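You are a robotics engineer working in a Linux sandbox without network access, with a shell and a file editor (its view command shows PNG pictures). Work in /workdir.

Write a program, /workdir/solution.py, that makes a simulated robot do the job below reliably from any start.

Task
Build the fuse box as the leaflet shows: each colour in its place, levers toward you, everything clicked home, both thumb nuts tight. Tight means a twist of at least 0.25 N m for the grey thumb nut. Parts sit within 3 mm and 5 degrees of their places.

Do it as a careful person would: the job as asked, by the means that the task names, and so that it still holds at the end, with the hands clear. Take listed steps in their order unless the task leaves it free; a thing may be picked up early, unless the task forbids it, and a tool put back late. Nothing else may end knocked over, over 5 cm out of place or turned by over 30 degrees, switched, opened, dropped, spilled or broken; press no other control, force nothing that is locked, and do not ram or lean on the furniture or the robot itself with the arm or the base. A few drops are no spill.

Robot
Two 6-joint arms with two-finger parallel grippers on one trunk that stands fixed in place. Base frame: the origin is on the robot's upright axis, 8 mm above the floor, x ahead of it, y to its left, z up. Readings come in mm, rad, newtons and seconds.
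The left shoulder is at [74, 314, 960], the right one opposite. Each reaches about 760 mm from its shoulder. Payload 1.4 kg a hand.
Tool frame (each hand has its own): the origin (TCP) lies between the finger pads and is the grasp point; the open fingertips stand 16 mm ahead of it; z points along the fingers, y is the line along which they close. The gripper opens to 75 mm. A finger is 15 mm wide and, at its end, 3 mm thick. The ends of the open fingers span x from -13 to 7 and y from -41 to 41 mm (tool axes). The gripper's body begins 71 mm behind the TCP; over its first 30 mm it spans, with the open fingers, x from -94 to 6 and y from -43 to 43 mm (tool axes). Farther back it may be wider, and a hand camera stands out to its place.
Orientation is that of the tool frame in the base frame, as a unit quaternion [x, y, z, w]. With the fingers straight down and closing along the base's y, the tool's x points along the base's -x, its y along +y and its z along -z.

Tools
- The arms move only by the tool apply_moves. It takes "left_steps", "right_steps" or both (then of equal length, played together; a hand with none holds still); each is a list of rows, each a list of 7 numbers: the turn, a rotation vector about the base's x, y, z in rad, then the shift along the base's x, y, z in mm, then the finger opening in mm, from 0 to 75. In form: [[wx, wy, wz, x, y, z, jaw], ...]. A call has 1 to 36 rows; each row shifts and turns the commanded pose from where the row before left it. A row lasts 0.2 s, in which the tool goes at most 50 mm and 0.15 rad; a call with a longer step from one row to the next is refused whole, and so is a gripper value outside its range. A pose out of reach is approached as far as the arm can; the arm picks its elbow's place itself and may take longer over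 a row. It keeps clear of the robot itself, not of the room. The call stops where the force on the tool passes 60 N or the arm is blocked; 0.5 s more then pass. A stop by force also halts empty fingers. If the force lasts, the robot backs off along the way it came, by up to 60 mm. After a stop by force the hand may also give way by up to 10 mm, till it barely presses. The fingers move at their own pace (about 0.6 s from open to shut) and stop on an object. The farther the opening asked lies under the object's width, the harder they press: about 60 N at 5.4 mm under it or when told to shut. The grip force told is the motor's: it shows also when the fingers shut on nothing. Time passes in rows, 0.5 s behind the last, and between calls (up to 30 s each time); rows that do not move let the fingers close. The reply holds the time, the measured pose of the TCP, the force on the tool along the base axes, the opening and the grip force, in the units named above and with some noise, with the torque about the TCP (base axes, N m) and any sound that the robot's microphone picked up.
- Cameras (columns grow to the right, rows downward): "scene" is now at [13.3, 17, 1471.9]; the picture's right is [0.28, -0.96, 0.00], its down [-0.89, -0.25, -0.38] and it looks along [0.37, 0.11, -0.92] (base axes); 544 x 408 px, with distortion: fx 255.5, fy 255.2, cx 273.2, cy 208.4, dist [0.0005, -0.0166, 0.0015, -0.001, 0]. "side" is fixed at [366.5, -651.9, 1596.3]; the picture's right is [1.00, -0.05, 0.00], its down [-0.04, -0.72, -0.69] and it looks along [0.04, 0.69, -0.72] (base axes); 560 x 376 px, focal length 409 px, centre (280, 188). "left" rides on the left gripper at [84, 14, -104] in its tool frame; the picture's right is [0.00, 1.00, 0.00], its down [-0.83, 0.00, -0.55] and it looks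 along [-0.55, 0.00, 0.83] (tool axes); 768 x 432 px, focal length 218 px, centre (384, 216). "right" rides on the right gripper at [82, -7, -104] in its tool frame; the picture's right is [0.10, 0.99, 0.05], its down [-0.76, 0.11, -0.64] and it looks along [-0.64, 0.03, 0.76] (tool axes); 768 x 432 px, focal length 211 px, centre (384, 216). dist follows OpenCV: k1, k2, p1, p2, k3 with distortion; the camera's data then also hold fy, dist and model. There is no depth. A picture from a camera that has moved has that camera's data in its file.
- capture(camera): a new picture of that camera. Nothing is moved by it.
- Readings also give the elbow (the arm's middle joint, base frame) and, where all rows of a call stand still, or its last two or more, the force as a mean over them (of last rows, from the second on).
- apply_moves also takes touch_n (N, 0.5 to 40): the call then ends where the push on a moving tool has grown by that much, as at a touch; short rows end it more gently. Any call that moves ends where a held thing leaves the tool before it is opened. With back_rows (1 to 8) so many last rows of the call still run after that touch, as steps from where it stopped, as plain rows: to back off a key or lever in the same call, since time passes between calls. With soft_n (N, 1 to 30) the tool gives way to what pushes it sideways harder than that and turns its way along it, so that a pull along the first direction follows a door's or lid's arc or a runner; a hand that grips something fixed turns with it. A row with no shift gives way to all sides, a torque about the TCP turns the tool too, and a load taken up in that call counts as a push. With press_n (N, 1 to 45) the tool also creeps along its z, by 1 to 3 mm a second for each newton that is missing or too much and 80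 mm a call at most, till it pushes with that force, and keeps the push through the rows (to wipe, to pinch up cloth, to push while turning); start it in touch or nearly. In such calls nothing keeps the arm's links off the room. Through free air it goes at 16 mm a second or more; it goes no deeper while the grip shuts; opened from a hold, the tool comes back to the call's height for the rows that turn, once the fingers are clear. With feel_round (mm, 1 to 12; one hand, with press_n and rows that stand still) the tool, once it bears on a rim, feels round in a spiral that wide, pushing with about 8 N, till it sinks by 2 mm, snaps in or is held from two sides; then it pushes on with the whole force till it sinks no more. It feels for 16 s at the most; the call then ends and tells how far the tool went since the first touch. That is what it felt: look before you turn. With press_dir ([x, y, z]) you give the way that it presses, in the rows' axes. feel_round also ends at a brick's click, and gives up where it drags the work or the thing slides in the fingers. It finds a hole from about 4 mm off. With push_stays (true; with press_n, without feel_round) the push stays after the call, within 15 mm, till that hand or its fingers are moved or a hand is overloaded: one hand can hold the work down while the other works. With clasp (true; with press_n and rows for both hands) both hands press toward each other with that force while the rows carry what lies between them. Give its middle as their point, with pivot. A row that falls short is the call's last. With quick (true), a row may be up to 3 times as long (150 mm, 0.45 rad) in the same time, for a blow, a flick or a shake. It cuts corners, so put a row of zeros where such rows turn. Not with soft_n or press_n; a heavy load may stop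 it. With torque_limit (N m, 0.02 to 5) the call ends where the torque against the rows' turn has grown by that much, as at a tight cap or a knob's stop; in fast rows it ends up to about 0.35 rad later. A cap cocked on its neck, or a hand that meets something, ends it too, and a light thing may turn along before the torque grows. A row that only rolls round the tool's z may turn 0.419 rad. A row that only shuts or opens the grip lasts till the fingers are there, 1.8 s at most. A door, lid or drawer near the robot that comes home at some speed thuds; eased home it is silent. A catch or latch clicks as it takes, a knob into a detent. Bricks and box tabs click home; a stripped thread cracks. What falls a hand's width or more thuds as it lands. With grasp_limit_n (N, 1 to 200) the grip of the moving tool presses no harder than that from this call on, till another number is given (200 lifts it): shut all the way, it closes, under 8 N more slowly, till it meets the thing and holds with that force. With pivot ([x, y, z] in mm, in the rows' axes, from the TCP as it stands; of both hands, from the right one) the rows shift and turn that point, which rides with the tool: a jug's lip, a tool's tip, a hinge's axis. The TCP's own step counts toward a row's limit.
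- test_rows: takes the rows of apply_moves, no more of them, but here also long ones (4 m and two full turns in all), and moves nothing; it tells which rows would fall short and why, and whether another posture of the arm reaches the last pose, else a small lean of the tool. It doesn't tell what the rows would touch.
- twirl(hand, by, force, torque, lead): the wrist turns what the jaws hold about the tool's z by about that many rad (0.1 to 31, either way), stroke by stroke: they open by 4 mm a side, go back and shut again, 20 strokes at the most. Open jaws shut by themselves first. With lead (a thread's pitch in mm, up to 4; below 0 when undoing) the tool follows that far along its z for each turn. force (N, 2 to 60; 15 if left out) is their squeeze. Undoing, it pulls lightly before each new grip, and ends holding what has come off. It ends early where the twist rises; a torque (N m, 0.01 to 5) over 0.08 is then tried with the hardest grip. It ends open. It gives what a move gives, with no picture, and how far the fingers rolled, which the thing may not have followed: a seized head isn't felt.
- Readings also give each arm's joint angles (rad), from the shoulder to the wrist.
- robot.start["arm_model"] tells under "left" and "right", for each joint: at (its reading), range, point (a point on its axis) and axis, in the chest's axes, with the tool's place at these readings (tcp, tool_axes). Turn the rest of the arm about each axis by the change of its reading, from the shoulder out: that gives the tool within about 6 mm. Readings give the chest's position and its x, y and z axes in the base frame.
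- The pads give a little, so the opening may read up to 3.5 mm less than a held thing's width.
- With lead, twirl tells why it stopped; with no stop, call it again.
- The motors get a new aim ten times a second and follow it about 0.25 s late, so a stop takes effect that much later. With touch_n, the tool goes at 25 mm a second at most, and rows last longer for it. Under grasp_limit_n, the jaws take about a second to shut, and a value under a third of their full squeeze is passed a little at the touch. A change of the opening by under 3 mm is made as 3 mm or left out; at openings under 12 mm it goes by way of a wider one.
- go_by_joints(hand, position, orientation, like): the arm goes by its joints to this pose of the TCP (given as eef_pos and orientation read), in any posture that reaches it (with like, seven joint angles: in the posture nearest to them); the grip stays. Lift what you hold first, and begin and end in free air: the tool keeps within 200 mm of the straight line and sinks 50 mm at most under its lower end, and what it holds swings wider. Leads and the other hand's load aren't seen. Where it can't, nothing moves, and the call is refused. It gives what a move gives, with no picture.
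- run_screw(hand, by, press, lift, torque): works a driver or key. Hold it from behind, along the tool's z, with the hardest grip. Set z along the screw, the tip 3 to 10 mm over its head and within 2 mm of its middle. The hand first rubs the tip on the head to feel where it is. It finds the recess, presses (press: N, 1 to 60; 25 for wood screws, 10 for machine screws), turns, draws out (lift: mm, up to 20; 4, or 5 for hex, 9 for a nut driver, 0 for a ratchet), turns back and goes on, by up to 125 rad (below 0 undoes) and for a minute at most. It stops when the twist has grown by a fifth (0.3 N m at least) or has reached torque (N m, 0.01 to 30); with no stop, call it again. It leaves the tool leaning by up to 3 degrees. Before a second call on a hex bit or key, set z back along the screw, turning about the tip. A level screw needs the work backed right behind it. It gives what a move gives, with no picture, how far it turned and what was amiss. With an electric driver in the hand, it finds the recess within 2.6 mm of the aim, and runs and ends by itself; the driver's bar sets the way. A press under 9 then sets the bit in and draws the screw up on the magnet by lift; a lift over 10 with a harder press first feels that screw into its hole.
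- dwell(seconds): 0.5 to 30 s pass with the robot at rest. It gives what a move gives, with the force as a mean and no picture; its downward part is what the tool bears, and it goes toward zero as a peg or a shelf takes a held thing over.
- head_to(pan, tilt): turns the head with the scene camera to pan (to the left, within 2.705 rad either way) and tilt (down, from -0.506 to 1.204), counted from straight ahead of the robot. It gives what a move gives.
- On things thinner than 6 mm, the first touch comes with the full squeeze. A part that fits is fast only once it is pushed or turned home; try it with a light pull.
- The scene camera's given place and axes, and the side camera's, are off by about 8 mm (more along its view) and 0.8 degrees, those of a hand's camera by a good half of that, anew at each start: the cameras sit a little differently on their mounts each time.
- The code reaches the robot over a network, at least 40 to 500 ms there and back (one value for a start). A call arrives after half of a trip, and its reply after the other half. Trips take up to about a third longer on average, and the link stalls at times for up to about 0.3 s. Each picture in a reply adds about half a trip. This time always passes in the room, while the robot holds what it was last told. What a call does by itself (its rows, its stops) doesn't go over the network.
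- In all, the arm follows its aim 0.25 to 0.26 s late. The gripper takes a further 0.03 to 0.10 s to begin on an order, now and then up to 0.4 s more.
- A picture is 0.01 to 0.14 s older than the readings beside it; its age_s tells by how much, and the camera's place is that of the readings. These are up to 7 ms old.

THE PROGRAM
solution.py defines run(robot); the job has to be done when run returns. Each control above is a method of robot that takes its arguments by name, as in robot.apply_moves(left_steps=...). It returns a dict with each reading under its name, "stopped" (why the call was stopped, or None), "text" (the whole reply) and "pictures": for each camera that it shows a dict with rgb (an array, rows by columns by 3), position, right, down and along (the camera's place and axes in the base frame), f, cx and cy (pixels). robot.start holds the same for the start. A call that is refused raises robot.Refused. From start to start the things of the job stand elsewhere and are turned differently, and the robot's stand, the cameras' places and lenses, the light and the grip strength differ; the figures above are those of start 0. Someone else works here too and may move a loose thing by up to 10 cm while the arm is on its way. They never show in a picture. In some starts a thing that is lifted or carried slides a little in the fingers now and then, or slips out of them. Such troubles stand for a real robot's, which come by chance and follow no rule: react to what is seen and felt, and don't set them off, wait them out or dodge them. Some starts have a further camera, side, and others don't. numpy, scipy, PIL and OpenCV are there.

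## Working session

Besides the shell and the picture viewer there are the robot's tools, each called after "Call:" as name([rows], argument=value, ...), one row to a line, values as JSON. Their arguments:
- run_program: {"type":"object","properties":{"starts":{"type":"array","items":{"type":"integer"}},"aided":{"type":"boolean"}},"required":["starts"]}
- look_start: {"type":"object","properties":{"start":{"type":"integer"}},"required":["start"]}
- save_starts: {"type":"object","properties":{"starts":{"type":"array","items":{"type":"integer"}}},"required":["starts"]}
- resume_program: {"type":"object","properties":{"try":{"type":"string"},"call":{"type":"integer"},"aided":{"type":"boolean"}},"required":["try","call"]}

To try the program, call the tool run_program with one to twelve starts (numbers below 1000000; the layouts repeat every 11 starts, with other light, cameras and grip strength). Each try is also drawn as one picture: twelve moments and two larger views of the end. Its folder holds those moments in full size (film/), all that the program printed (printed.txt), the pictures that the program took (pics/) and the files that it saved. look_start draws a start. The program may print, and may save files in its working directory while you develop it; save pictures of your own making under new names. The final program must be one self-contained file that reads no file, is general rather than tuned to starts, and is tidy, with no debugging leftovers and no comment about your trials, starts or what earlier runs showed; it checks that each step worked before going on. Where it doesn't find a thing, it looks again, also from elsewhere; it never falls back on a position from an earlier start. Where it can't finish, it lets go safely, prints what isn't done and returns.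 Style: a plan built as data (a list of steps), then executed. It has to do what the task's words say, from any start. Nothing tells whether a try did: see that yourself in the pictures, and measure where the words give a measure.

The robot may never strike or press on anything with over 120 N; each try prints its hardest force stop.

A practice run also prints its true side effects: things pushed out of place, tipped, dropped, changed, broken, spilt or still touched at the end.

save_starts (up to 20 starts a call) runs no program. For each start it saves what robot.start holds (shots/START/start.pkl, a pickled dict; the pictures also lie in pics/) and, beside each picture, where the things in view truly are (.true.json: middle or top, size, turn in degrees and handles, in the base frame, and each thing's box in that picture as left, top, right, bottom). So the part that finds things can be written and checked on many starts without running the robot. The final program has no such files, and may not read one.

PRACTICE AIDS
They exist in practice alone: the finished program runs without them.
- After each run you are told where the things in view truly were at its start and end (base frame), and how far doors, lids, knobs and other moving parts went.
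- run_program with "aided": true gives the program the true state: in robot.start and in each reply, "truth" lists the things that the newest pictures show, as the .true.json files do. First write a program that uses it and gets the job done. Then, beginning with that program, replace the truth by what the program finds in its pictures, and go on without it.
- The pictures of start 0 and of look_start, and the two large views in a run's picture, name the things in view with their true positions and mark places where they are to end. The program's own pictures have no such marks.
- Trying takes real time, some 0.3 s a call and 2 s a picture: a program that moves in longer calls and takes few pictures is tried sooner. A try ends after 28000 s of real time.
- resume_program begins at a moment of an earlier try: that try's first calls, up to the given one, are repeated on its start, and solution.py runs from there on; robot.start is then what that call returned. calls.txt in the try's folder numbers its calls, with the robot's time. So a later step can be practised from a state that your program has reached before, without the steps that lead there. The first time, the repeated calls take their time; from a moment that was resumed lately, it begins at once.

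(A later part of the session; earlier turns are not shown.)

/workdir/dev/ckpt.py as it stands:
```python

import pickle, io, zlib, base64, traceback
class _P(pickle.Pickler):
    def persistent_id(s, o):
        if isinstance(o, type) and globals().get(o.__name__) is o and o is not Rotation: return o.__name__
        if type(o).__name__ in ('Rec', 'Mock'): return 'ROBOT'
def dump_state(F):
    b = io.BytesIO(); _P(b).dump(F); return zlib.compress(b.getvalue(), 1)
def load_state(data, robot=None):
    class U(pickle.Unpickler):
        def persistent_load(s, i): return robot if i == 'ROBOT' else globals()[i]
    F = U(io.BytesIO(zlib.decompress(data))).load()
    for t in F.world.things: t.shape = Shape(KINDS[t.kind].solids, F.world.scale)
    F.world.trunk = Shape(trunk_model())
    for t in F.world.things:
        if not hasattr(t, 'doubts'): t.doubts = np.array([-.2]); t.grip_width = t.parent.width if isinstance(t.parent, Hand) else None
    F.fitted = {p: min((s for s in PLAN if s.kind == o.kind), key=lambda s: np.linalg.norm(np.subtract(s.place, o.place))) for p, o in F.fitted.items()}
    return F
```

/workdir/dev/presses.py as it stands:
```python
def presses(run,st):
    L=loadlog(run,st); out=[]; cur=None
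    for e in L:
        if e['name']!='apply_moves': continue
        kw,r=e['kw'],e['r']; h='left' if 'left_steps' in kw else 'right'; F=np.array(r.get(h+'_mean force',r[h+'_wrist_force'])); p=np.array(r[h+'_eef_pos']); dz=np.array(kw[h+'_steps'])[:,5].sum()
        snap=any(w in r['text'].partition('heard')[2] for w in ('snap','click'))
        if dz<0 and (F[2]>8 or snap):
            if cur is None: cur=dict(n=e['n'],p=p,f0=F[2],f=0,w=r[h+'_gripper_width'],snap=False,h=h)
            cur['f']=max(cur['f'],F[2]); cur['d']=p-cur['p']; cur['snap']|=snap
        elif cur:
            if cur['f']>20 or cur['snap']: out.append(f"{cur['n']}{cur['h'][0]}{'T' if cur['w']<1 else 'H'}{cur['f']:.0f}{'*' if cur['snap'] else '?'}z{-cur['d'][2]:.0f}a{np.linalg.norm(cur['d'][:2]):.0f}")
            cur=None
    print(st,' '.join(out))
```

```bash
cd /workdir; cat src/i_move.py; cat dev/riv.py
```

```text
# --------------------------------------------------------------------------------------------
# Moving and looking
# --------------------------------------------------------------------------------------------

TOUCH = 5.5     # N; an upward force over this is more than the joints' friction
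DETOURS = [(0, 0), (60, 0), (0, 60), (60, 60), (120, 0), (0, 120), (120, 60)]   # toward the arm's root, away from the other hand


class Setback(Exception):
    """An action did not work out; the step looks again and tries anew."""


def between(A, B, mm, degrees=6.0):
    """Poses on the straight way from A to B, at most so far apart."""
    distance, angle = apart(A, B)
    count = int(max(distance / mm, angle / degrees)) + 1
    return [nudge(A, gap(A, B) * (k + 1) / count) for k in range(count)]


def swing(side, a, b, mm=42.0, degrees=7.8):
    """Poses on the way from one set of joint angles to another, at most so far apart."""
    poses = linkage(side, np.linspace(a, b, 21))[0]
    distance, angle = np.max([apart(A, B) for A, B in zip(poses, poses[1:])], axis=0) * 20
    return list(linkage(side, np.linspace(a, b, int(max(distance / mm, angle / degrees)) + 2)[1:])[0])


class Crew:
    """The robot's two hands at work in the world."""

    def __init__(self, robot):
        self.robot, self.world = robot, World(robot.start)
        self.hands = list(self.world.hands.values())
        self.snaps = 0

    def other(self, hand):
        return self.hands[hand is self.hands[0]]

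    def play(self, hand, aims, rest=1, slack=14, **options):
        """Leads the hand through these aims, which are poses as the arm reads them."""
        aims = [hand.aim, *aims]
        aims += aims[-1:] * rest
        rows = [[*np.roll(gap(A, B), 3).tolist(), float(hand.jaw)] for A, B in zip(aims, aims[1:])]
        for first in range(0, len(rows), 36):
            hand.aim = aims[min(first + 36, len(rows))]
            self.send(hand, rows[first:first + 36], **options)
            if apart(hand.reached, hand.aim)[0] > slack + 2.5 * abs(hand.force[2]):
                self.send(hand, [[0] * 6 + rows[-1][6:]] * 3)
                hand.aim = hand.reached
                raise Setback(f'the {hand.side} arm fell short')
        if np.linalg.norm(hand.force) < TOUCH:      # the robot's own sum of all rows drifts
            hand.aim = nudge(hand.aim, 0.15 * gap(hand.aim, hand.reached))

    def send(self, hand, rows, **options):
        reply = self.robot.apply_moves(**{hand.side + '_steps': rows}, **options)
        self.snaps += any(word in reply['text'].partition('heard')[2] for word in ('snap', 'click'))
        for each in self.hands:
            each.read(reply)
            if reply['stopped']:
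                each.aim = each.reached
        if reply['stopped']:
            raise Setback(reply['stopped'].partition(';')[0])

    def open(self, hand, width, **options):
        hand.jaw = min(width, 75.0)
        try:
            self.play(hand, [], rest=2, **options)
        except Setback:     # the jolt of the fingers can end a call
            self.play(hand, [], rest=2, **options)

    def aim_for(self, hand, T):
        """The aim that brings the tool truly to a pose, or as near to it as the arm reaches."""
        for _ in range(60):
            q, margin = hand.reach(T)
            if margin > 1:
                return linkage(hand.side, q)[0]
            if (q > LOWEST + 0.01).all() and (q < HIGHEST - 0.01).all():
                T = shift(-3 * unit((apply(T, WRIST) - ROOT[hand.side]) * [1, 1, 0])) @ T
            else:
                q = np.clip(q, LOWEST + 0.03, HIGHEST - 0.03)
                T = nudge(T, gap(T, linkage(hand.side, q + hand.arm.bends(q))[0] @ hand.rel) * [0, 0, 0, 0.3, 0.3, 0.3])
        raise Setback('a pose is out of reach')

    def aimed_pose(self, hand):
        """Where the tool would truly be if it were at its aim."""
        q = joints(hand.side, hand.aim)[0]
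        return linkage(hand.side, q + hand.arm.bends(q))[0] @ hand.rel

    def straight(self, hand, A, B, pace):
        aims = [self.aim_for(hand, T) for T in [A] + between(A, B, pace)]
        return [T for a, b in zip(aims, aims[1:]) for T in between(a, b, 40)]

    def line(self, hand, T, pace=20.0, **options):
        return self.play(hand, self.straight(hand, self.aimed_pose(hand), T, pace), **options)

    def step(self, hand, vector, pace=20.0, **options):
        return self.line(hand, shift(vector) @ self.aimed_pose(hand), pace, **options)

    def settle(self, hand, T, tolerance, points=None, tries=8):
        """Corrects the aim till the points (tool frame) are where this pose has them.  Returns their miss."""
        points = np.array([[0, -15, TIP], [0, 15, TIP]]) if points is None else points
        lags = []
        for attempt in range(tries + 1):
            miss = np.linalg.norm((apply(T, points) - apply(hand.pose, points)) * [1, 1, 0.5], axis=1).max()
            lags.append(np.linalg.norm(gap(hand.pose, self.aimed_pose(hand))[:2]))
            held_up = hand.force[2] > TOUCH or lags[-1] > lags[0] + 3.5
            if miss < tolerance * (1 + 0.05 * attempt) or attempt == tries or held_up:
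                return miss
            self.line(hand, nudge(self.aimed_pose(hand), gap(hand.pose, T) * (0.9 if miss > 2 else 0.65)))

    def room_between(self, hand, poses, sunk=0.0):
        """For each pose of a hand, about its distance from the other arm, even if that sinks so far.

        The robot keeps its arms apart as it reads them, so that counts as well as where they truly are."""
        other = self.other(hand)
        true = [poses, np.array([other.pose, raised(other.pose, -sunk)])]
        read = [linkage(each.side, each.reach(T)[0])[0] for each, T in zip((hand, other), true)]
        return np.min([least_gap(arm_balls(hand.side, A), arm_balls(other.side, B)) for A, B in (true, read)], axis=(0, 2))

    def free(self, hand, poses, relief):
        """Whether the hand, with what it holds, is well clear of everything at each pose."""
        poses, part = np.array(poses), self.world.held_by(hand)
        widths = [hand.width] if part else np.linspace(0, max(hand.jaw, hand.width), 3)
        clear = np.isfinite(sum(relief.cost(poses, width, CLEAR) for width in widths))
        if part:
            clear &= relief.over(poses @ part.rel, skin(part.shape.solids, 12), CLEAR).min(1) > 0
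        return clear

    def clear_above(self, hand, T, relief):
        """The lowest pose over T at which the hand is well clear."""
        poses = [raised(T, height) for height in range(0, 200, 4)]
        return poses[np.argmax(np.r_[self.free(hand, poses, relief)[:-1], True])]

    def way_to(self, hand, T, relief, sunk=0.0):
        """Aims that take the hand to a pose that is well clear, over what is in the way and round the other arm."""
        start = self.aimed_pose(hand)
        lifted = self.clear_above(hand, start, relief)
        rooms = self.room_between(hand, np.array([lifted, T]), sunk)
        enough = min(rooms[0] - 3, max(rooms[1] - 3, -5), 14 + sunk / 2)

        def detour(end, room, inward, aside, level):
            wrist = apply(end, WRIST)
            ways = unit(np.array([ROOT[hand.side] - wrist, wrist - apply(self.other(hand).pose, WRIST)]) * [1, 1, 0])
            return shift([inward, aside] @ ways * (room < 200) + max(level - end[2, 3], 0) * UP) @ end

        for sideways, extra in itertools.product(DETOURS, (-np.inf, 0, 25, 50, 80, 120, 170)):
            with suppress(Setback):
                level = max(lifted[2, 3], T[2, 3]) + extra
                A, B = (detour(end, room, *sideways, level) for end, room in zip((lifted, T), rooms))
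                up = self.straight(hand, start, lifted, 25) + self.straight(hand, lifted, A, 25)
                a, b = (joints(hand.side, aim)[0] for aim in (up[-1], self.aim_for(hand, B)))
                way = swing(hand.side, a + hand.arm.bends(a), b + hand.arm.bends(b), 10, 4)
                way = np.array(between(lifted, A, 10) + way + between(B, T, 10)[:-1])
                if self.room_between(hand, way, sunk).min() > enough:
                    free = self.free(hand, raised(way, 2), relief)
                    if free[min(np.argmax(free), 4):].all():
                        return up + swing(hand.side, a, b) + self.straight(hand, B, T, 25)

    def travel(self, hand, T, relief):
        aims = self.way_to(hand, T, relief)
        if not aims:
            raise Setback(f'there is no free way for the {hand.side} hand')
        self.play(hand, aims)

    def park(self, hand):
        T = facing(hand.side, [240, 520 * np.sign(ROOT[hand.side][1]), 970])
        if apart(hand.aim, T)[0] > 60:
            self.travel(hand, T, self.world.relief())

    def photo(self, hand):
        view = View(self.robot.capture(camera=hand.side)['pictures'][hand.side])
        view.develop(hand.gain, hand.palette)
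        return view

    def look(self, hand, *things):
        """Takes a picture and corrects the estimates by it.  The things named may have slid."""
        view = self.photo(hand)
        self.world.enter(hand, view)
        for thing in things:
            self.world.catch_up(hand, view, thing)
        self.world.observe(hand, view)
        return view

    def search_for(self, part, view):
        view.own = [item for item in view.own if item[0] is not part.shape]
        return Search([view], self.world, [part])

    def examine(self, hand, part):
        """Looks at a part from near by, to make sure of where and which way round it is."""
        view = self.look(hand, part)
        search = self.search_for(part, view)
        if part.shown >= 25:
            if not isinstance(part.parent, Hand) and (part.support < 0.12 or search.has_moved(part)):
                self.world.lose(part)
                raise Setback(f'the {part.kind} is not where it was')
            if not self.make_out(search, part):
                raise Setback(f'the {part.kind} is another way round')
        return view

    def make_out(self, search, part):
        """Adds what the views tell about which way round a part is.  Tells whether the estimate stands."""
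        poses, odds = search.rivals(part)
        part.doubts = np.maximum(part.doubts + odds, -1)
        if part.doubts.max() < 0.02:
            return True
        self.world.put(part, poses[part.doubts.argmax()], part.parent, spread(1.0, 40 / part.shape.radius))
        part.doubts = np.array([-min(part.doubts.max(), 0.15)])
        return False

    def vantage(self, hand, target, distance, relief, toward=UP, unlike=()):
        """A tool pose whose camera sees the target from about this distance and direction, and its cost."""
        turns = np.array([turn('x', side) @ turn('y', -pitch) @ turn('z', roll) for side in (-50, -25, 0, 25, 50)
                          for pitch in range(-15, 61, 15) for roll in range(-105, 106, 30)])
        rays = unit(np.array([[0, -0.3, 1], [-0.5, -0.25, 1], [0.5, -0.25, 1]]))
        factors = np.repeat([1, 1.25, 1.55, 1.9], len(rays))
        aims = apply(hand.camera.rel, np.tile(rays, (4, 1)) * distance * factors[:, None])
        poses = (facing(hand.side, target) @ turns[:, None] @ np.array([shift(-aim) for aim in aims])).reshape(-1, 4, 4)
        sight = (poses @ hand.camera.rel)[:, :3, 3] - target
        cost = 3 * np.tile(factors, len(turns)) - 4 * unit(sight) @ unit(toward) + reach_cost(hand, poses) * 2
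        cost += 0.15 * abs(hand.reach(poses)[0] - hand.arm.q).max(1)
        for view in unlike:
            cost += 2.5 * np.exp(-(np.linalg.norm(unit(sight) - unit(view.pose[:3, 3] - target), axis=1) / 0.5) ** 2)
        some = np.argsort(cost)[:min(600, np.isfinite(cost).sum())]
        line = target + unit(sight[some])[:, None] * np.arange(25, 150, 8)[:, None]
        cost[some] += 4 * (relief.over(np.eye(4)[None], line.reshape(-1, 3), BARE).reshape(len(some), -1).min(1) < 0)
        for centre, radius in zip(apply(self.other(hand).pose, BALLS[2:, :3]), BALLS[2:, 3]):
            cost[some] += 2 * (np.linalg.norm(line - centre, axis=2).min(1) < 0.8 * radius)
        return poses[some], cost[some]

    def look_at(self, hand, target, distance, blind=False, **wishes):
        """Brings the camera before a target.  `blind`: keeps over the height that any part may have."""
        self.go_before(hand, target, distance, blind, **wishes)
        return self.look(hand)

    def go_before(self, hand, target, distance, blind=False, **wishes):
        world = self.world
        poses, cost = self.vantage(hand, target, distance, world.relief(), **wishes)
        extra = [(Shape([block(600, 330, (0, blind), 'unknown')]), world.board.pose)] if blind else []
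        extra += [(part.shape, part.pose) for part in [world.held_by(self.other(hand))] if part]
        relief = world.relief(extra=extra)
        if not world.held_by(hand):
            hand.jaw = 15.0
        room = self.room_between(hand, poses, 25)
        cost += relief.cost(poses, 15, WIDE) + np.where(room > 32, 40 / np.maximum(room, 32), np.inf)
        for k in np.argsort(cost)[:min(40, np.isfinite(cost).sum()):8]:
            aims = self.way_to(hand, poses[k], relief, 25)
            if aims:
                return self.play(hand, aims)
        raise Setback('there is no place to look from')

    def find_kit(self):
        """Finds the box roughly with the head's camera."""
        world = self.world
        for pan in (None, 0, -0.4, 0.4):
            if pan is not None:
                self.robot.head_to(pan=pan, tilt=1.1)
            view = View(self.robot.capture(camera='scene')['pictures']['scene'])
            likeness, T = find_base(view, world.kit_shapes(), shift(480, 0, 748) @ turn('z', -90), 360, range(-40, 41, 4))
            if likeness > 0.45:
                world.put(world.board, T, None, spread(0, 0))
                world.put(world.base, T, world.board, spread(0, 0))
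                return world.doubt()
        raise Setback('the box is not in sight')

    def tour(self, hand):
        """The spots that a hand looks at in a survey, with distances and directions."""
        k = -np.sign(ROOT[hand.side][1])
        spots = [(0, 0, 330, 0.3, -0.6), (0, 0, 280, 0.9, 0), (0, 0, 280, -0.3, -0.6), (70, 190, 250, 0, 0),
                 (230, 130, 260, -0.3, -0.1), (380, 130, 260, 0.5, -0.2), (400, -30, 260, 0.4, -0.2),
                 (300, -40, 250, 0, -0.7), (200, -70, 250, -0.2, 0)]
        board = self.world.board.pose
        return [(apply(board, [k * x, y, 10]), distance, board[:3, :3] @ [k * a, b, 1]) for x, y, distance, a, b in spots]

    def survey(self):
        """Learns the arms' errors, the kit's size and colours, and where the parts lie."""
        world, taken = self.world, []
        for hand in self.hands:
            home = facing(hand.side, [240, 520 * np.sign(ROOT[hand.side][1]), 970])
            self.play(hand, swing(hand.side, joints(hand.side, hand.aim)[0], joints(hand.side, home)[0]))
        self.find_kit()
        for hand in self.hands:
            for number, (target, distance, toward) in enumerate(self.tour(hand)):
                self.go_before(hand, target, distance, 95 if number else 130, toward=toward)
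                view = self.photo(hand)
                world.enter(hand, view)
                if number == 0 or number < 3 and not world.base.seen:
                    world.assume(hand, world.base, find_base(view, world.kit_shapes(), world.base.pose, 90, range(-9, 10, 3))[1])
                world.observe(hand, view)
                taken.append((hand, hand.width, view))
            self.park(hand)
            hand.gain, hand.palette = learn_colours([view for each, _, view in taken if each is hand], world.items())
        world.doubt()
        for hand, width, view in taken:
            parked = hand.arm.q
            view.develop(hand.gain, hand.palette)
            hand.open_to(width)
            world.enter(hand, view)
            world.observe(hand, view)
            hand.arm.read(parked)
        world.fix_scale()
        search = Search([view for *_, view in taken], world)
        search.explain(world.items()[:-1])
        T, support = search.settle(Shape(leaflet_model(208, 'white')), world.scenery()[-1][1], (12, 12, 8, 5, 3))
        if support > 0.15:
            world.leaflet_rel = inv(world.board.pose) @ T
        self.spot(search, world.parts)

    def spot(self, search, parts):
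        """Finds these parts in the search's views.  Devices that lie on their side are told apart last."""
        world = self.world
        for lying in (False, True):
            for part in parts:
                kind = KINDS[part.kind]
                if part.rel is not None:
                    continue
                search.explain(world.items())
                rests = kind.rests[:1] if part.kind in ROW and not lying else kind.rests
                T = search.find(part, rests, kind.paints + ('white',) * (lying and part.kind in ROW), 0.35 if lying else 0.45)
                if T is not None:
                    world.put(part, T, world.board, spread(1.0, 40 / part.shape.radius))
                    part.doubts = np.array([kind.unlikeliness(T) - kind.unlikeliness(T @ A) for A in kind.look_alikes])
                    self.make_out(search, part)
"""rivals test: for picks in logs: odds with the right pose, and whether wrong ones are put right"""
import re,collections
def picks(run,st,kinds):
    L=loadlog(run,st); D={e['n']:e for e in L}
    tr=[(int(m[1]),m[2],m[3]) for l in open(rundir(run,st)+'/trace.txt') if (m:=re.match(r'\[(\d+)\] (!! )?(.*)',l))]
    for (n,bad,l),nxt in zip(tr,tr[1:]):
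        m=re.match(r'(.*) pick c',l)
        if bad or not m or m[1] not in kinds or nxt[1]: continue
        cs=caps(L,n,nxt[0]-1)
        for c in (cs[0],cs[-1]):
            try: F=ck(run,st,n-1 if c==cs[0] else nxt[0]-1); h,v=restore(F,D[c])
            except Exception as x: continue
            p=min((p for p in F.world.known() if p.kind==m[1]),key=lambda p:np.linalg.norm(p.centre-h.pose[:3,3]))
            yield F,p,v,c
def rivtest(runs,kinds):
    R=collections.defaultdict(list)
    for run,st in runs:
        for F,p,v,c in picks(run,st,kinds):
            S=F.search_for(p,v); poses,odds=S.rivals(p); held=isinstance(p.parent,Hand)
            R[p.kind.split()[-1],held].append((odds.max(),st,c))
    for k,v in sorted(R.items()):
        v.sort(); print(k,len(v),'median %.2f'%v[len(v)//2][0],'worst',[(round(float(a),2),b,c) for a,b,c in v[-5:]])
```

```bash
cd /workdir; grep -v -e '\] nut \[' -e '\] final' runs/026_start36/trace.txt | awk -F'[][]' '$2>940' | cut -c1-200 | head -70; cat dev/lib.py | head -120
```

```text
[949] nut pick c4.5 l at[3,0,11] yy z[-0.7,0.0,-0.7] sk0 lean44
[974] !! blue busbar: the fingers do not get round the nut
[974] nut pick c7.5 l at[-5,0,11] yy z[0.7,0.0,-0.7] sk0 lean48
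[998] !! blue busbar: the fingers do not get round the nut
[998] nut pick c5.8 l at[0,0,11] yy z[0.7,0.0,-0.7] sk0 lean48
[1013] nut lay c3.5 [348.0,0.0]
[1024] blue busbar drag c20.4 r from[18.0,157.0,-0.0] by[-120.0,-0.0,0.0] at[47.0,6.0,7.0] lean36
[1037] blue busbar drag c18.4 l from[-103.0,161.0,0.0] by[-140.0,-0.0,0.0] at[-63.0,5.0,3.0] lean36
[1048] blue busbar drag c16.3 l from[-249.0,173.0,-0.0] by[-0.0,-160.0,0.0] at[-5.0,5.0,1.0] lean40
[1059] blue busbar pick c23.4 l at[-68,4,2] yz z[-0.0,-1.0,0.0] sk0 lean0
[1075] blue busbar hand_over c0.0 r at[45,0,9] yy z[0.0,0.0,-1.0] sk0.0 lean66
[1095] blue busbar fit c2.3
[1119] nut pick c1.8 r at[0,0,11] yy z[0.0,0.0,-1.0] sk0 lean0
[1121] !! cover: the nut is another way round
[1121] nut pick c1.9 r at[0,0,11] yy z[1.0,0.0,-0.2] sk0 lean3
[1125] !! cover: the nut is another way round
[1125] nut pick c1.8 r at[0,0,11] yy z[0.0,0.0,-1.0] sk0 lean0
[1127] !! cover: the nut is another way round
[1127] nut pick c1.9 r at[0,0,11] yy z[1.0,0.0,-0.2] sk0 lean3
[1131] !! cover: the nut is another way round
[1131] nut pick c1.8 l at[0,0,11] yy z[0.0,0.0,-1.0] sk0 lean0
[1134] !! cover: the nut is another way round
[1134] nut pick c1.9 l at[0,0,11] yy z[1.0,0.0,-0.1] sk0 lean4
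[1136] !! cover: the nut is not where it was
[1136] cover pick c16.7 r at[111,-28,51] yx z[0.0,-0.5,-0.9] sk0 lean30
[1149] cover lay c0.0 [310.0,0.0]
[1161] cover pick c5.4 r at[111,-12,49] yx z[0.0,-0.0,-1.0] sk0 lean0
[1172] cover fit c0.0
[1207] strip pick c2.5 r at[0,0,10] yy z[-0.3,0.0,-1.0] sk0 lean15
[1220] strip fit c0.0
[1245] !! nut: no way to bring it is found
[1253] nut pick c3.1 l at[0,0,11] yy z[-0.6,0.0,-0.8] sk0 lean36
[1268] nut fit c0.0
[1307] !! nut [-0.21  0.32  0.04] [-3.  2. -0.] 24.4 False [4.0,-0.3,14.0] [115.4,-89.5,-49.0] [-4.6,6.2,0.3] [-0.3,-0.0,0.5]
[1312] !! nut [-0.04  0.34  0.12] [ 0. -1. -0.] 24.7 False [4.1,-0.2,14.1] [115.6,-89.3,-48.8] [-3.8,5.7,0.3] [-0.2,0.0,0.5]
[1318] !! nut [-0.02  0.25  0.02] [-4.  1. -0.] 24.7 False [4.3,-0.1,14.3] [115.6,-89.2,-49.0] [-3.8,5.5,0.3] [-0.2,0.0,0.5]
[1324] !! nut [-0.13  0.35  0.08] [-3.  1. -0.] 24.2 False [4.5,0.0,14.5] [115.7,-89.1,-48.9] [-3.9,5.4,0.3] [-0.2,0.0,0.6]
[1330] !! nut [-0.28  0.26  0.01] [-4.  3.  0.] 24.2 False [4.8,0.1,14.7] [115.9,-89.0,-48.4] [-4.0,5.2,0.3] [-0.2,0.0,0.6]
[1336] !! nut [-0.19  0.17  0.02] [-3.  2.  0.] 24.7 False [4.9,0.2,14.8] [115.7,-89.0,-48.5] [-4.1,5.0,0.3] [-0.2,0.0,0.7]
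[1342] !! nut [-0.1   0.22  0.09] [-4.  2.  0.] 25.0 False [5.3,0.3,15.0] [115.6,-89.1,-48.4] [-4.3,4.8,0.3] [-0.2,0.0,0.7]
[1348] !! nut [-0.04  0.2   0.11] [-1.  1. -0.] 24.7 False [5.5,0.4,15.2] [115.7,-89.1,-48.2] [-4.6,4.7,0.3] [-0.2,-0.0,0.8]
[1354] !! nut [-0.05  0.21  0.08] [-3.  2.  0.] 24.2 False [5.7,0.5,15.3] [115.5,-89.2,-48.6] [-4.3,4.4,0.3] [-0.2,0.0,0.9]
[1360] !! nut [-0.27  0.29  0.04] [-3.  3. -0.] 24.2 False [6.0,0.7,15.6] [115.7,-89.4,-48.4] [-5.0,4.5,0.3] [-0.2,0.0,0.9]
[1366] !! nut [-0.18  0.25  0.03] [-3.  2.  0.] 24.7 False [6.1,0.7,15.7] [115.7,-89.3,-48.5] [-4.8,4.4,0.3] [-0.2,-0.0,0.9]
[1372] !! nut [-0.15  0.32  0.16] [-3.  3.  0.] 24.2 False [6.4,0.8,15.9] [115.8,-89.5,-48.6] [-4.6,4.2,0.3] [-0.2,0.0,1.0]
[1378] !! nut [-0.22  0.26  0.14] [-3.  2. -0.] 24.2 False [6.5,1.0,16.0] [116.0,-89.5,-48.4] [-5.1,4.4,0.3] [-0.2,0.0,1.0]
[1384] !! nut [-0.2   0.18  0.04] [-3.  3.  0.] 24.4 False [6.7,1.1,16.2] [116.0,-89.6,-48.3] [-5.2,4.2,0.3] [-0.2,0.0,1.0]
[1390] !! nut [-0.13  0.31  0.16] [-2.  2.  0.] 24.7 False [6.9,1.2,16.4] [116.2,-89.9,-48.6] [-5.1,4.0,0.3] [-0.2,0.0,1.1]
[1396] !! nut [-0.21  0.38  0.25] [-5.  2. -0.] 25.0 True [7.2,1.3,16.5] [116.1,-89.8,-48.8] [-5.4,3.9,0.3] [-0.2,0.0,1.1]
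[1409] !! final [0.0, 0.0, 0.0, np.float64(0.06), np.float64(0.0), np.float64(0.06), np.float64(0.05), np.float64(0.1), np.float64(0.1), np.float64(0.05), np.float64(0.1)]
[1415] !! nut [-0.19  0.34  0.18] [-4.  2. -0.] 25.0 False [7.4,1.4,16.8] [116.0,-89.3,-48.7] [-5.2,3.8,0.3] [-0.2,0.0,1.1]
[1421] !! nut [-0.05  0.32  0.1 ] [ 5. -0.  0.] 24.7 False [7.5,1.5,16.9] [115.9,-89.0,-48.8] [-5.6,3.7,0.3] [-0.2,0.0,1.2]
[1427] !! nut [-0.05  0.31  0.12] [-3.  2.  0.] 24.2 False [7.7,1.6,17.1] [115.9,-89.1,-49.1] [-5.6,3.5,0.3] [-0.2,0.0,1.2]
[1433] !! nut [-0.03  0.4   0.3 ] [-0.  0.  1.] 24.4 True [7.9,1.7,17.3] [116.0,-89.1,-49.0] [-5.5,3.4,0.3] [-0.2,0.0,1.2]
[1447] !! final [0.0, 0.0, 0.0, np.float64(0.2), np.float64(0.2), np.float64(0.32), np.float64(0.4), np.float64(0.34), np.float64(0.51), np.float64(0.32), np.float64(0.59), np.float64(0.45)]
[1452] nut pick c18.7 l at[-5,0,11] yy z[0.7,0.0,-0.7] sk0 lean48
[1477] !! nut: the fingers do not get round the nut
[1477] !! nut: no way to bring it is found
[1485] nut pick c18.7 l at[5,0,11] yy z[-0.7,0.0,-0.7] sk0 lean48
[1509] !! nut: the fingers do not get round the nut
[1509] !! nut: no way to bring it is found
[1554] !! nut: it is not in sight
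[1576] !! nut: stopped in row 9 (left hand): the held thing left the tool
[1584] nut pick c10.8 l at[0,0,11] yy z[0.1,0.0,-1.0] sk0 lean4
[1597] nut lay c0.0 [350.0,0.0]
[1599] !! nut: the nut has slid in the fingers
[1599] nut lay c3.7 [350.0,224.0]
[1609] nut pick c2.7 r at[0,0,11] yy z[0.2,0.0,-1.0] sk0 lean26
[1613] !! nut: the nut is not where it was
[1623] nut pick c3.2 r at[0,0,11] yy z[0.6,0.0,-0.8] sk0 lean36
import sys,time,os; sys.path.insert(0,'/workdir/dev')
from base import *
for f in sorted(glob.glob('/workdir/src/*.py'),key=lambda f:f.replace('_',' ')): exec(compile(open(f).read(),f,'exec'))
toolpose=reading_pose
def rundir(run,start=None): return glob.glob(f'/workdir/runs/{run:03d}_start'+('*' if start is None else str(start)))[0]
def overlay(v,E,s=2,win=None,Ms=None):
    o=cv2.resize(v.rgb.astype(np.uint8),None,fx=s,fy=s,interpolation=cv2.INTER_CUBIC)
    for j,e in enumerate(E):
        off=e.places-(e.pixels*e.normal).sum(1)[:,None]; g=(e.trust*np.exp(-.5*off**2)).max(1) if len(off) else []
        for p,q in zip(e.pixels,g): cv2.circle(o,(int((p[0]*s-.5)*16),int((p[1]*s-.5)*16)),16 if s>=2 else 8,(0,255,0) if q>.25 else (255,0,0),-1,cv2.LINE_AA,4)
    if win: o=o[int(win[1]*s):int(win[3]*s),int(win[0]*s):int(win[2]*s)]
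    return o
def loadlog(run,start=None):
    L=[]
    for f in sorted(glob.glob(rundir(run,start)+'/log[0-9]*.pkl')): L+=pickle.load(open(f,'rb'))
    return L
def decode(p): return dict(p,rgb=cv2.imdecode(p['rgb'],1)[:,:,::-1].copy())
def logviews(run,st,flipped=False):
    out=[]; last=None
    for e in loadlog(run,st):
        if 'left_eef_pos' in e['r']: last=e['r']
        if e['name']=='capture':
            for c,p in e['r']['pictures'].items():
                p=decode(p); v=View(flip(p) if flipped and c in SIDES else p); v.cam=c; v.last=last; v.e=e; v.pic=p
                if c in SIDES: v.tool=toolpose(last,c); v.w=last[c+'_gripper_width']
                out.append(v)
    return out
def load9(st):
    """views of run 9 in the board's frame"""
    C=pickle.load(open(f'/workdir/dev/c9_{st}.pkl','rb')); V=logviews(9,st)[1:]; K=inv(C['board'])
    for v,P,T in zip(V,C['poses'],C['tools']):
        v.pose=K@P; v.own=[(Shape(fingers_model(v.w,range(3))),K@T),(Shape(palm_model(v.w)),K@T)]
    sh={k:Shape(KINDS[k].solids,C['scale']) for k in KINDS}
    return V,sh,[(sh['board'],np.eye(4)),(sh['base'],K@C['base']),(Shape(table_model()),np.eye(4))],C
exec(open('/workdir/dev/ckpt.py').read())
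def fmt(T): return f"{T[:3,3].round(1).tolist()} {np.degrees(rotvec(T)).round(1).tolist()}"
def ck(run,st,n): return load_state(open(glob.glob(rundir(run,st)+f'/ck{n:04d}_*')[0],'rb').read())
def extra_text(r):
    return ' | '.join(l for l in r['text'].split('\n') if l and l!='taken' and not l.startswith(('left','right','clock','chest','head pan','stops so far')))
def calls(L,a,b,name=None):
    for e in L:
        if not a<=e['n']<=b: continue
        r=e['r']; kw=e['kw']
        if e['name']=='capture':
            s=''
            if name: s=' '.join(f"{t['centre']} y{t['yaw']:.0f} t{t['tilt']} {t['foot_top_z']}" for t in r.get('truth',[]) if name in t['name']).replace('.0','')
            if 'things' in e:
                B=inv(e['things'][1][1]); s+=''.join(f" | {k} {fmt(B@T)} {n} {u:.2f}" for k,T,n,u,h in e['things'] if h)+f" base {e['things'][1][3]:.2f}"
            print(e['n'],'cap',kw['camera'][0],s); continue
        h=kw.get('hand') or ('left' if 'left_steps' in kw else 'right'); rows=np.array(kw.get(h+'_steps',[[0]*7]),float)
        print(e['n'],h[0],len(rows),rows[:,3:6].sum(0).round(1).tolist(),{k:v for k,v in kw.items() if 'steps' not in k and k!='press_dir'} or '','->',np.array(r[h+'_eef_pos']).tolist(),'F',np.round(r.get(h+'_mean force',r[h+'_wrist_force'])).astype(int).tolist(),'w',r[h+'_gripper_width'],extra_text(r)[:170])
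def eview(e):
    c=e['kw']['camera']; v=View(decode(e['r']['pictures'][c]))
    if 'cam' in e: v.pose=e['cam']; v.develop(e['gain'],np.array([e['palette'][i] if n in GROUND else c for i,(n,c) in enumerate(PAINTS.items())],np.float32))
    return v
@cache
def kshape(k,s): return Shape(KINDS[k].solids,s)
def eitems(e):
    B=e['things'][0][1]
    return [(kshape(k,e['scale']),T) for k,T,*_ in e['things']]+[(Shape(fingers_model(w,range(3))+palm_model(w)),T) for T,w in e['hands'].values()]+[(Shape(table_model()),B),(Shape(leaflet_model(208,'white')),B@e['leaflet'])]
def show(L,ns,name='a',win=(234,20,534,220),s=2,mode='side',cols=None):
    ims=[]; D={e['n']:e for e in L}
    for n in ns:
        e=D[n]; v=eview(e); x0,y0,x1,y1=win or (0,0,*v.size)
        up=lambda a:np.ascontiguousarray(cv2.resize(np.clip(a,0,255).astype(np.uint8),None,fx=s,fy=s,interpolation=cv2.INTER_CUBIC)[::-1,::-1])
        im=up(v.rgb[y0:y1,x0:x1]); more=[]
        if 'things' in e and mode!='raw':
            d=Drawing(v,eitems(e),(np.array([x0,y0]),np.array([x1,y1])),fine=max(int(s),1))
            if mode=='side': more=[up(d.rgb)]
            else:
                f=d.face[::-1,::-1]; m=(f!=np.roll(f,1,0))|(f!=np.roll(f,1,1)); m&=(np.add.outer(np.arange(len(m)),np.arange(m.shape[1]))%3==0); im[m]=(255,0,255)
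        cv2.putText(im,str(n),(3,14),0,.5,(255,0,0),1); ims+=[im]+more
    sheet(ims,cols or 2,name)
def moves(L,name,tol=1.6):
    last=[]
    for e in L:
        if e['name']!='capture': continue
        for t in e['r'].get('truth',[]):
            if name in t['name'] and not any(np.abs(np.array(t['centre'])-c).max()<tol for c in last):
                last.append(t['centre']); print(e['n'],t['centre'],t['yaw'],t['tilt'],t['foot_top_z'])
def sounds(L): print([(e['n'],extra_text(e['r'])[:60]) for e in L if extra_text(e['r'])])
def tcalls(L,a,b,name,ref=None):
    """compact calls; truth of the nearest `name` to the held part, in the frame of the truth `ref`=(name, kit xyz of its centre)"""
    out=[]; R=None
    for e in L:
        r=e['r']; kw=e['kw']
        if ref and 'things' in e:
            for t in r.get('truth',[]):
                if ref[0] in t['name']: B=e['things'][1][1]; R=pose(B[:3,:3],np.array(t['centre'])-B[:3,:3]@(np.array(ref[1])*e['scale']))
        if not a<=e['n']<=b: continue
        if e['name']=='capture':
            s=f"\n{e['n']} cap{kw['camera'][0]}"
            if 'things' in e:
                B=inv(e['things'][1][1]); H=[(k,T,n,u) for k,T,n,u,h in e['things'] if h]
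                for k,T,n,u in H:
                    c=apply(T,kshape(k,e['scale']).middle); s+=f" est{apply(B,c).round(1).tolist()}{np.degrees(rotvec(B@T)).round(1).tolist()} {n}/{u:.2f}"
                    tt=[t for t in r.get('truth',[]) if name in t['name']]
                    if tt:
                        t=min(tt,key=lambda t:np.linalg.norm(t['centre']-c)); s+=f" true{(apply(inv(R),t['centre']) if R is not None else np.array(t['centre'])).round(1).tolist()} y{t['yaw']:.0f} t{t['tilt']}"
                s+=f" b{e['things'][1][3]:.2f}"
            out.append(s.replace(', ',',')); continue
        h=kw.get('hand') or ('left' if 'left_steps' in kw else 'right'); rows=np.array(kw.get(h+'_steps',[[0]*7]),float)
        out.append(f" | {rows[:,3:6].sum(0).round().astype(int).tolist()}F{np.round(r.get(h+'_mean force',r[h+'_wrist_force'])).astype(int).tolist()}".replace(', ',',')+(f" w{r[h+'_gripper_width']}" if abs(rows[:,:6]).max()<1e-9 else '')+extra_text(r)[:70])
    print(''.join(out))
def crops(items,name='a',size=300,cols=4,mode='side',margin=10):
    """items: (entry, kind[, index]) -> real|model crops around that thing"""
    ims=[]
    for e,kind in items:
        v=eview(e); C=[T for k,T,*_ in e['things'] if k==kind]; T=min(C,key=lambda T:np.linalg.norm(T[:3,3]-apply(v.pose,[0,-30,150])))
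        lo,hi=v.window([(kshape(kind,e['scale']),T)],margin); c=(lo+hi)//2; r=min(max(hi-lo)//2,214); c=np.clip(c,r,v.size-r); lo,hi=c-r,c+r
        up=lambda a:np.ascontiguousarray(cv2.resize(np.clip(a,0,255).astype(np.uint8),(size,size),interpolation=cv2.INTER_CUBIC)[::-1,::-1])
        im=up(v.rgb[lo[1]:hi[1],lo[0]:hi[0]]); cv2.putText(im,str(e['n']),(3,14),0,.5,(255,0,0),1); ims.append(im)
        if mode=='side': ims.append(up(Drawing(v,eitems(e),(lo,hi),fine=3).rgb))
    sheet(ims,cols,name)
def near(L,kind,d=200):
    return [(e['n'],round(np.linalg.norm(T[:3,3]-e['cam'][:3,3])),round(float(u),2),(h or '-')[0]) for e in L if 'things' in e for k,T,n,u,h in e['things'] if k==kind and n>20 and np.linalg.norm(T[:3,3]-e['cam'][:3,3])<d]
exec(open('/workdir/dev/tune.py').read())
exec(open('/workdir/dev/det.py').read())
def cap(L,n): return min((e for e in L if 'things' in e),key=lambda e:abs(e['n']-n+.1))
def resid(L,start):
```

```bash
cd /workdir; ./q "
L=loadlog(26,36); D={e['n']:e for e in L}
ns=caps(L,1013,1024)[-1:]+caps(L,1119,1136)
print(ns)
crops([(D[n],'nut') for n in ns][:8],size=220,cols=6,margin=14)
"
```

```text
[1022, 1120, 1122, 1124, 1126, 1128, 1130, 1133, 1135]
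```

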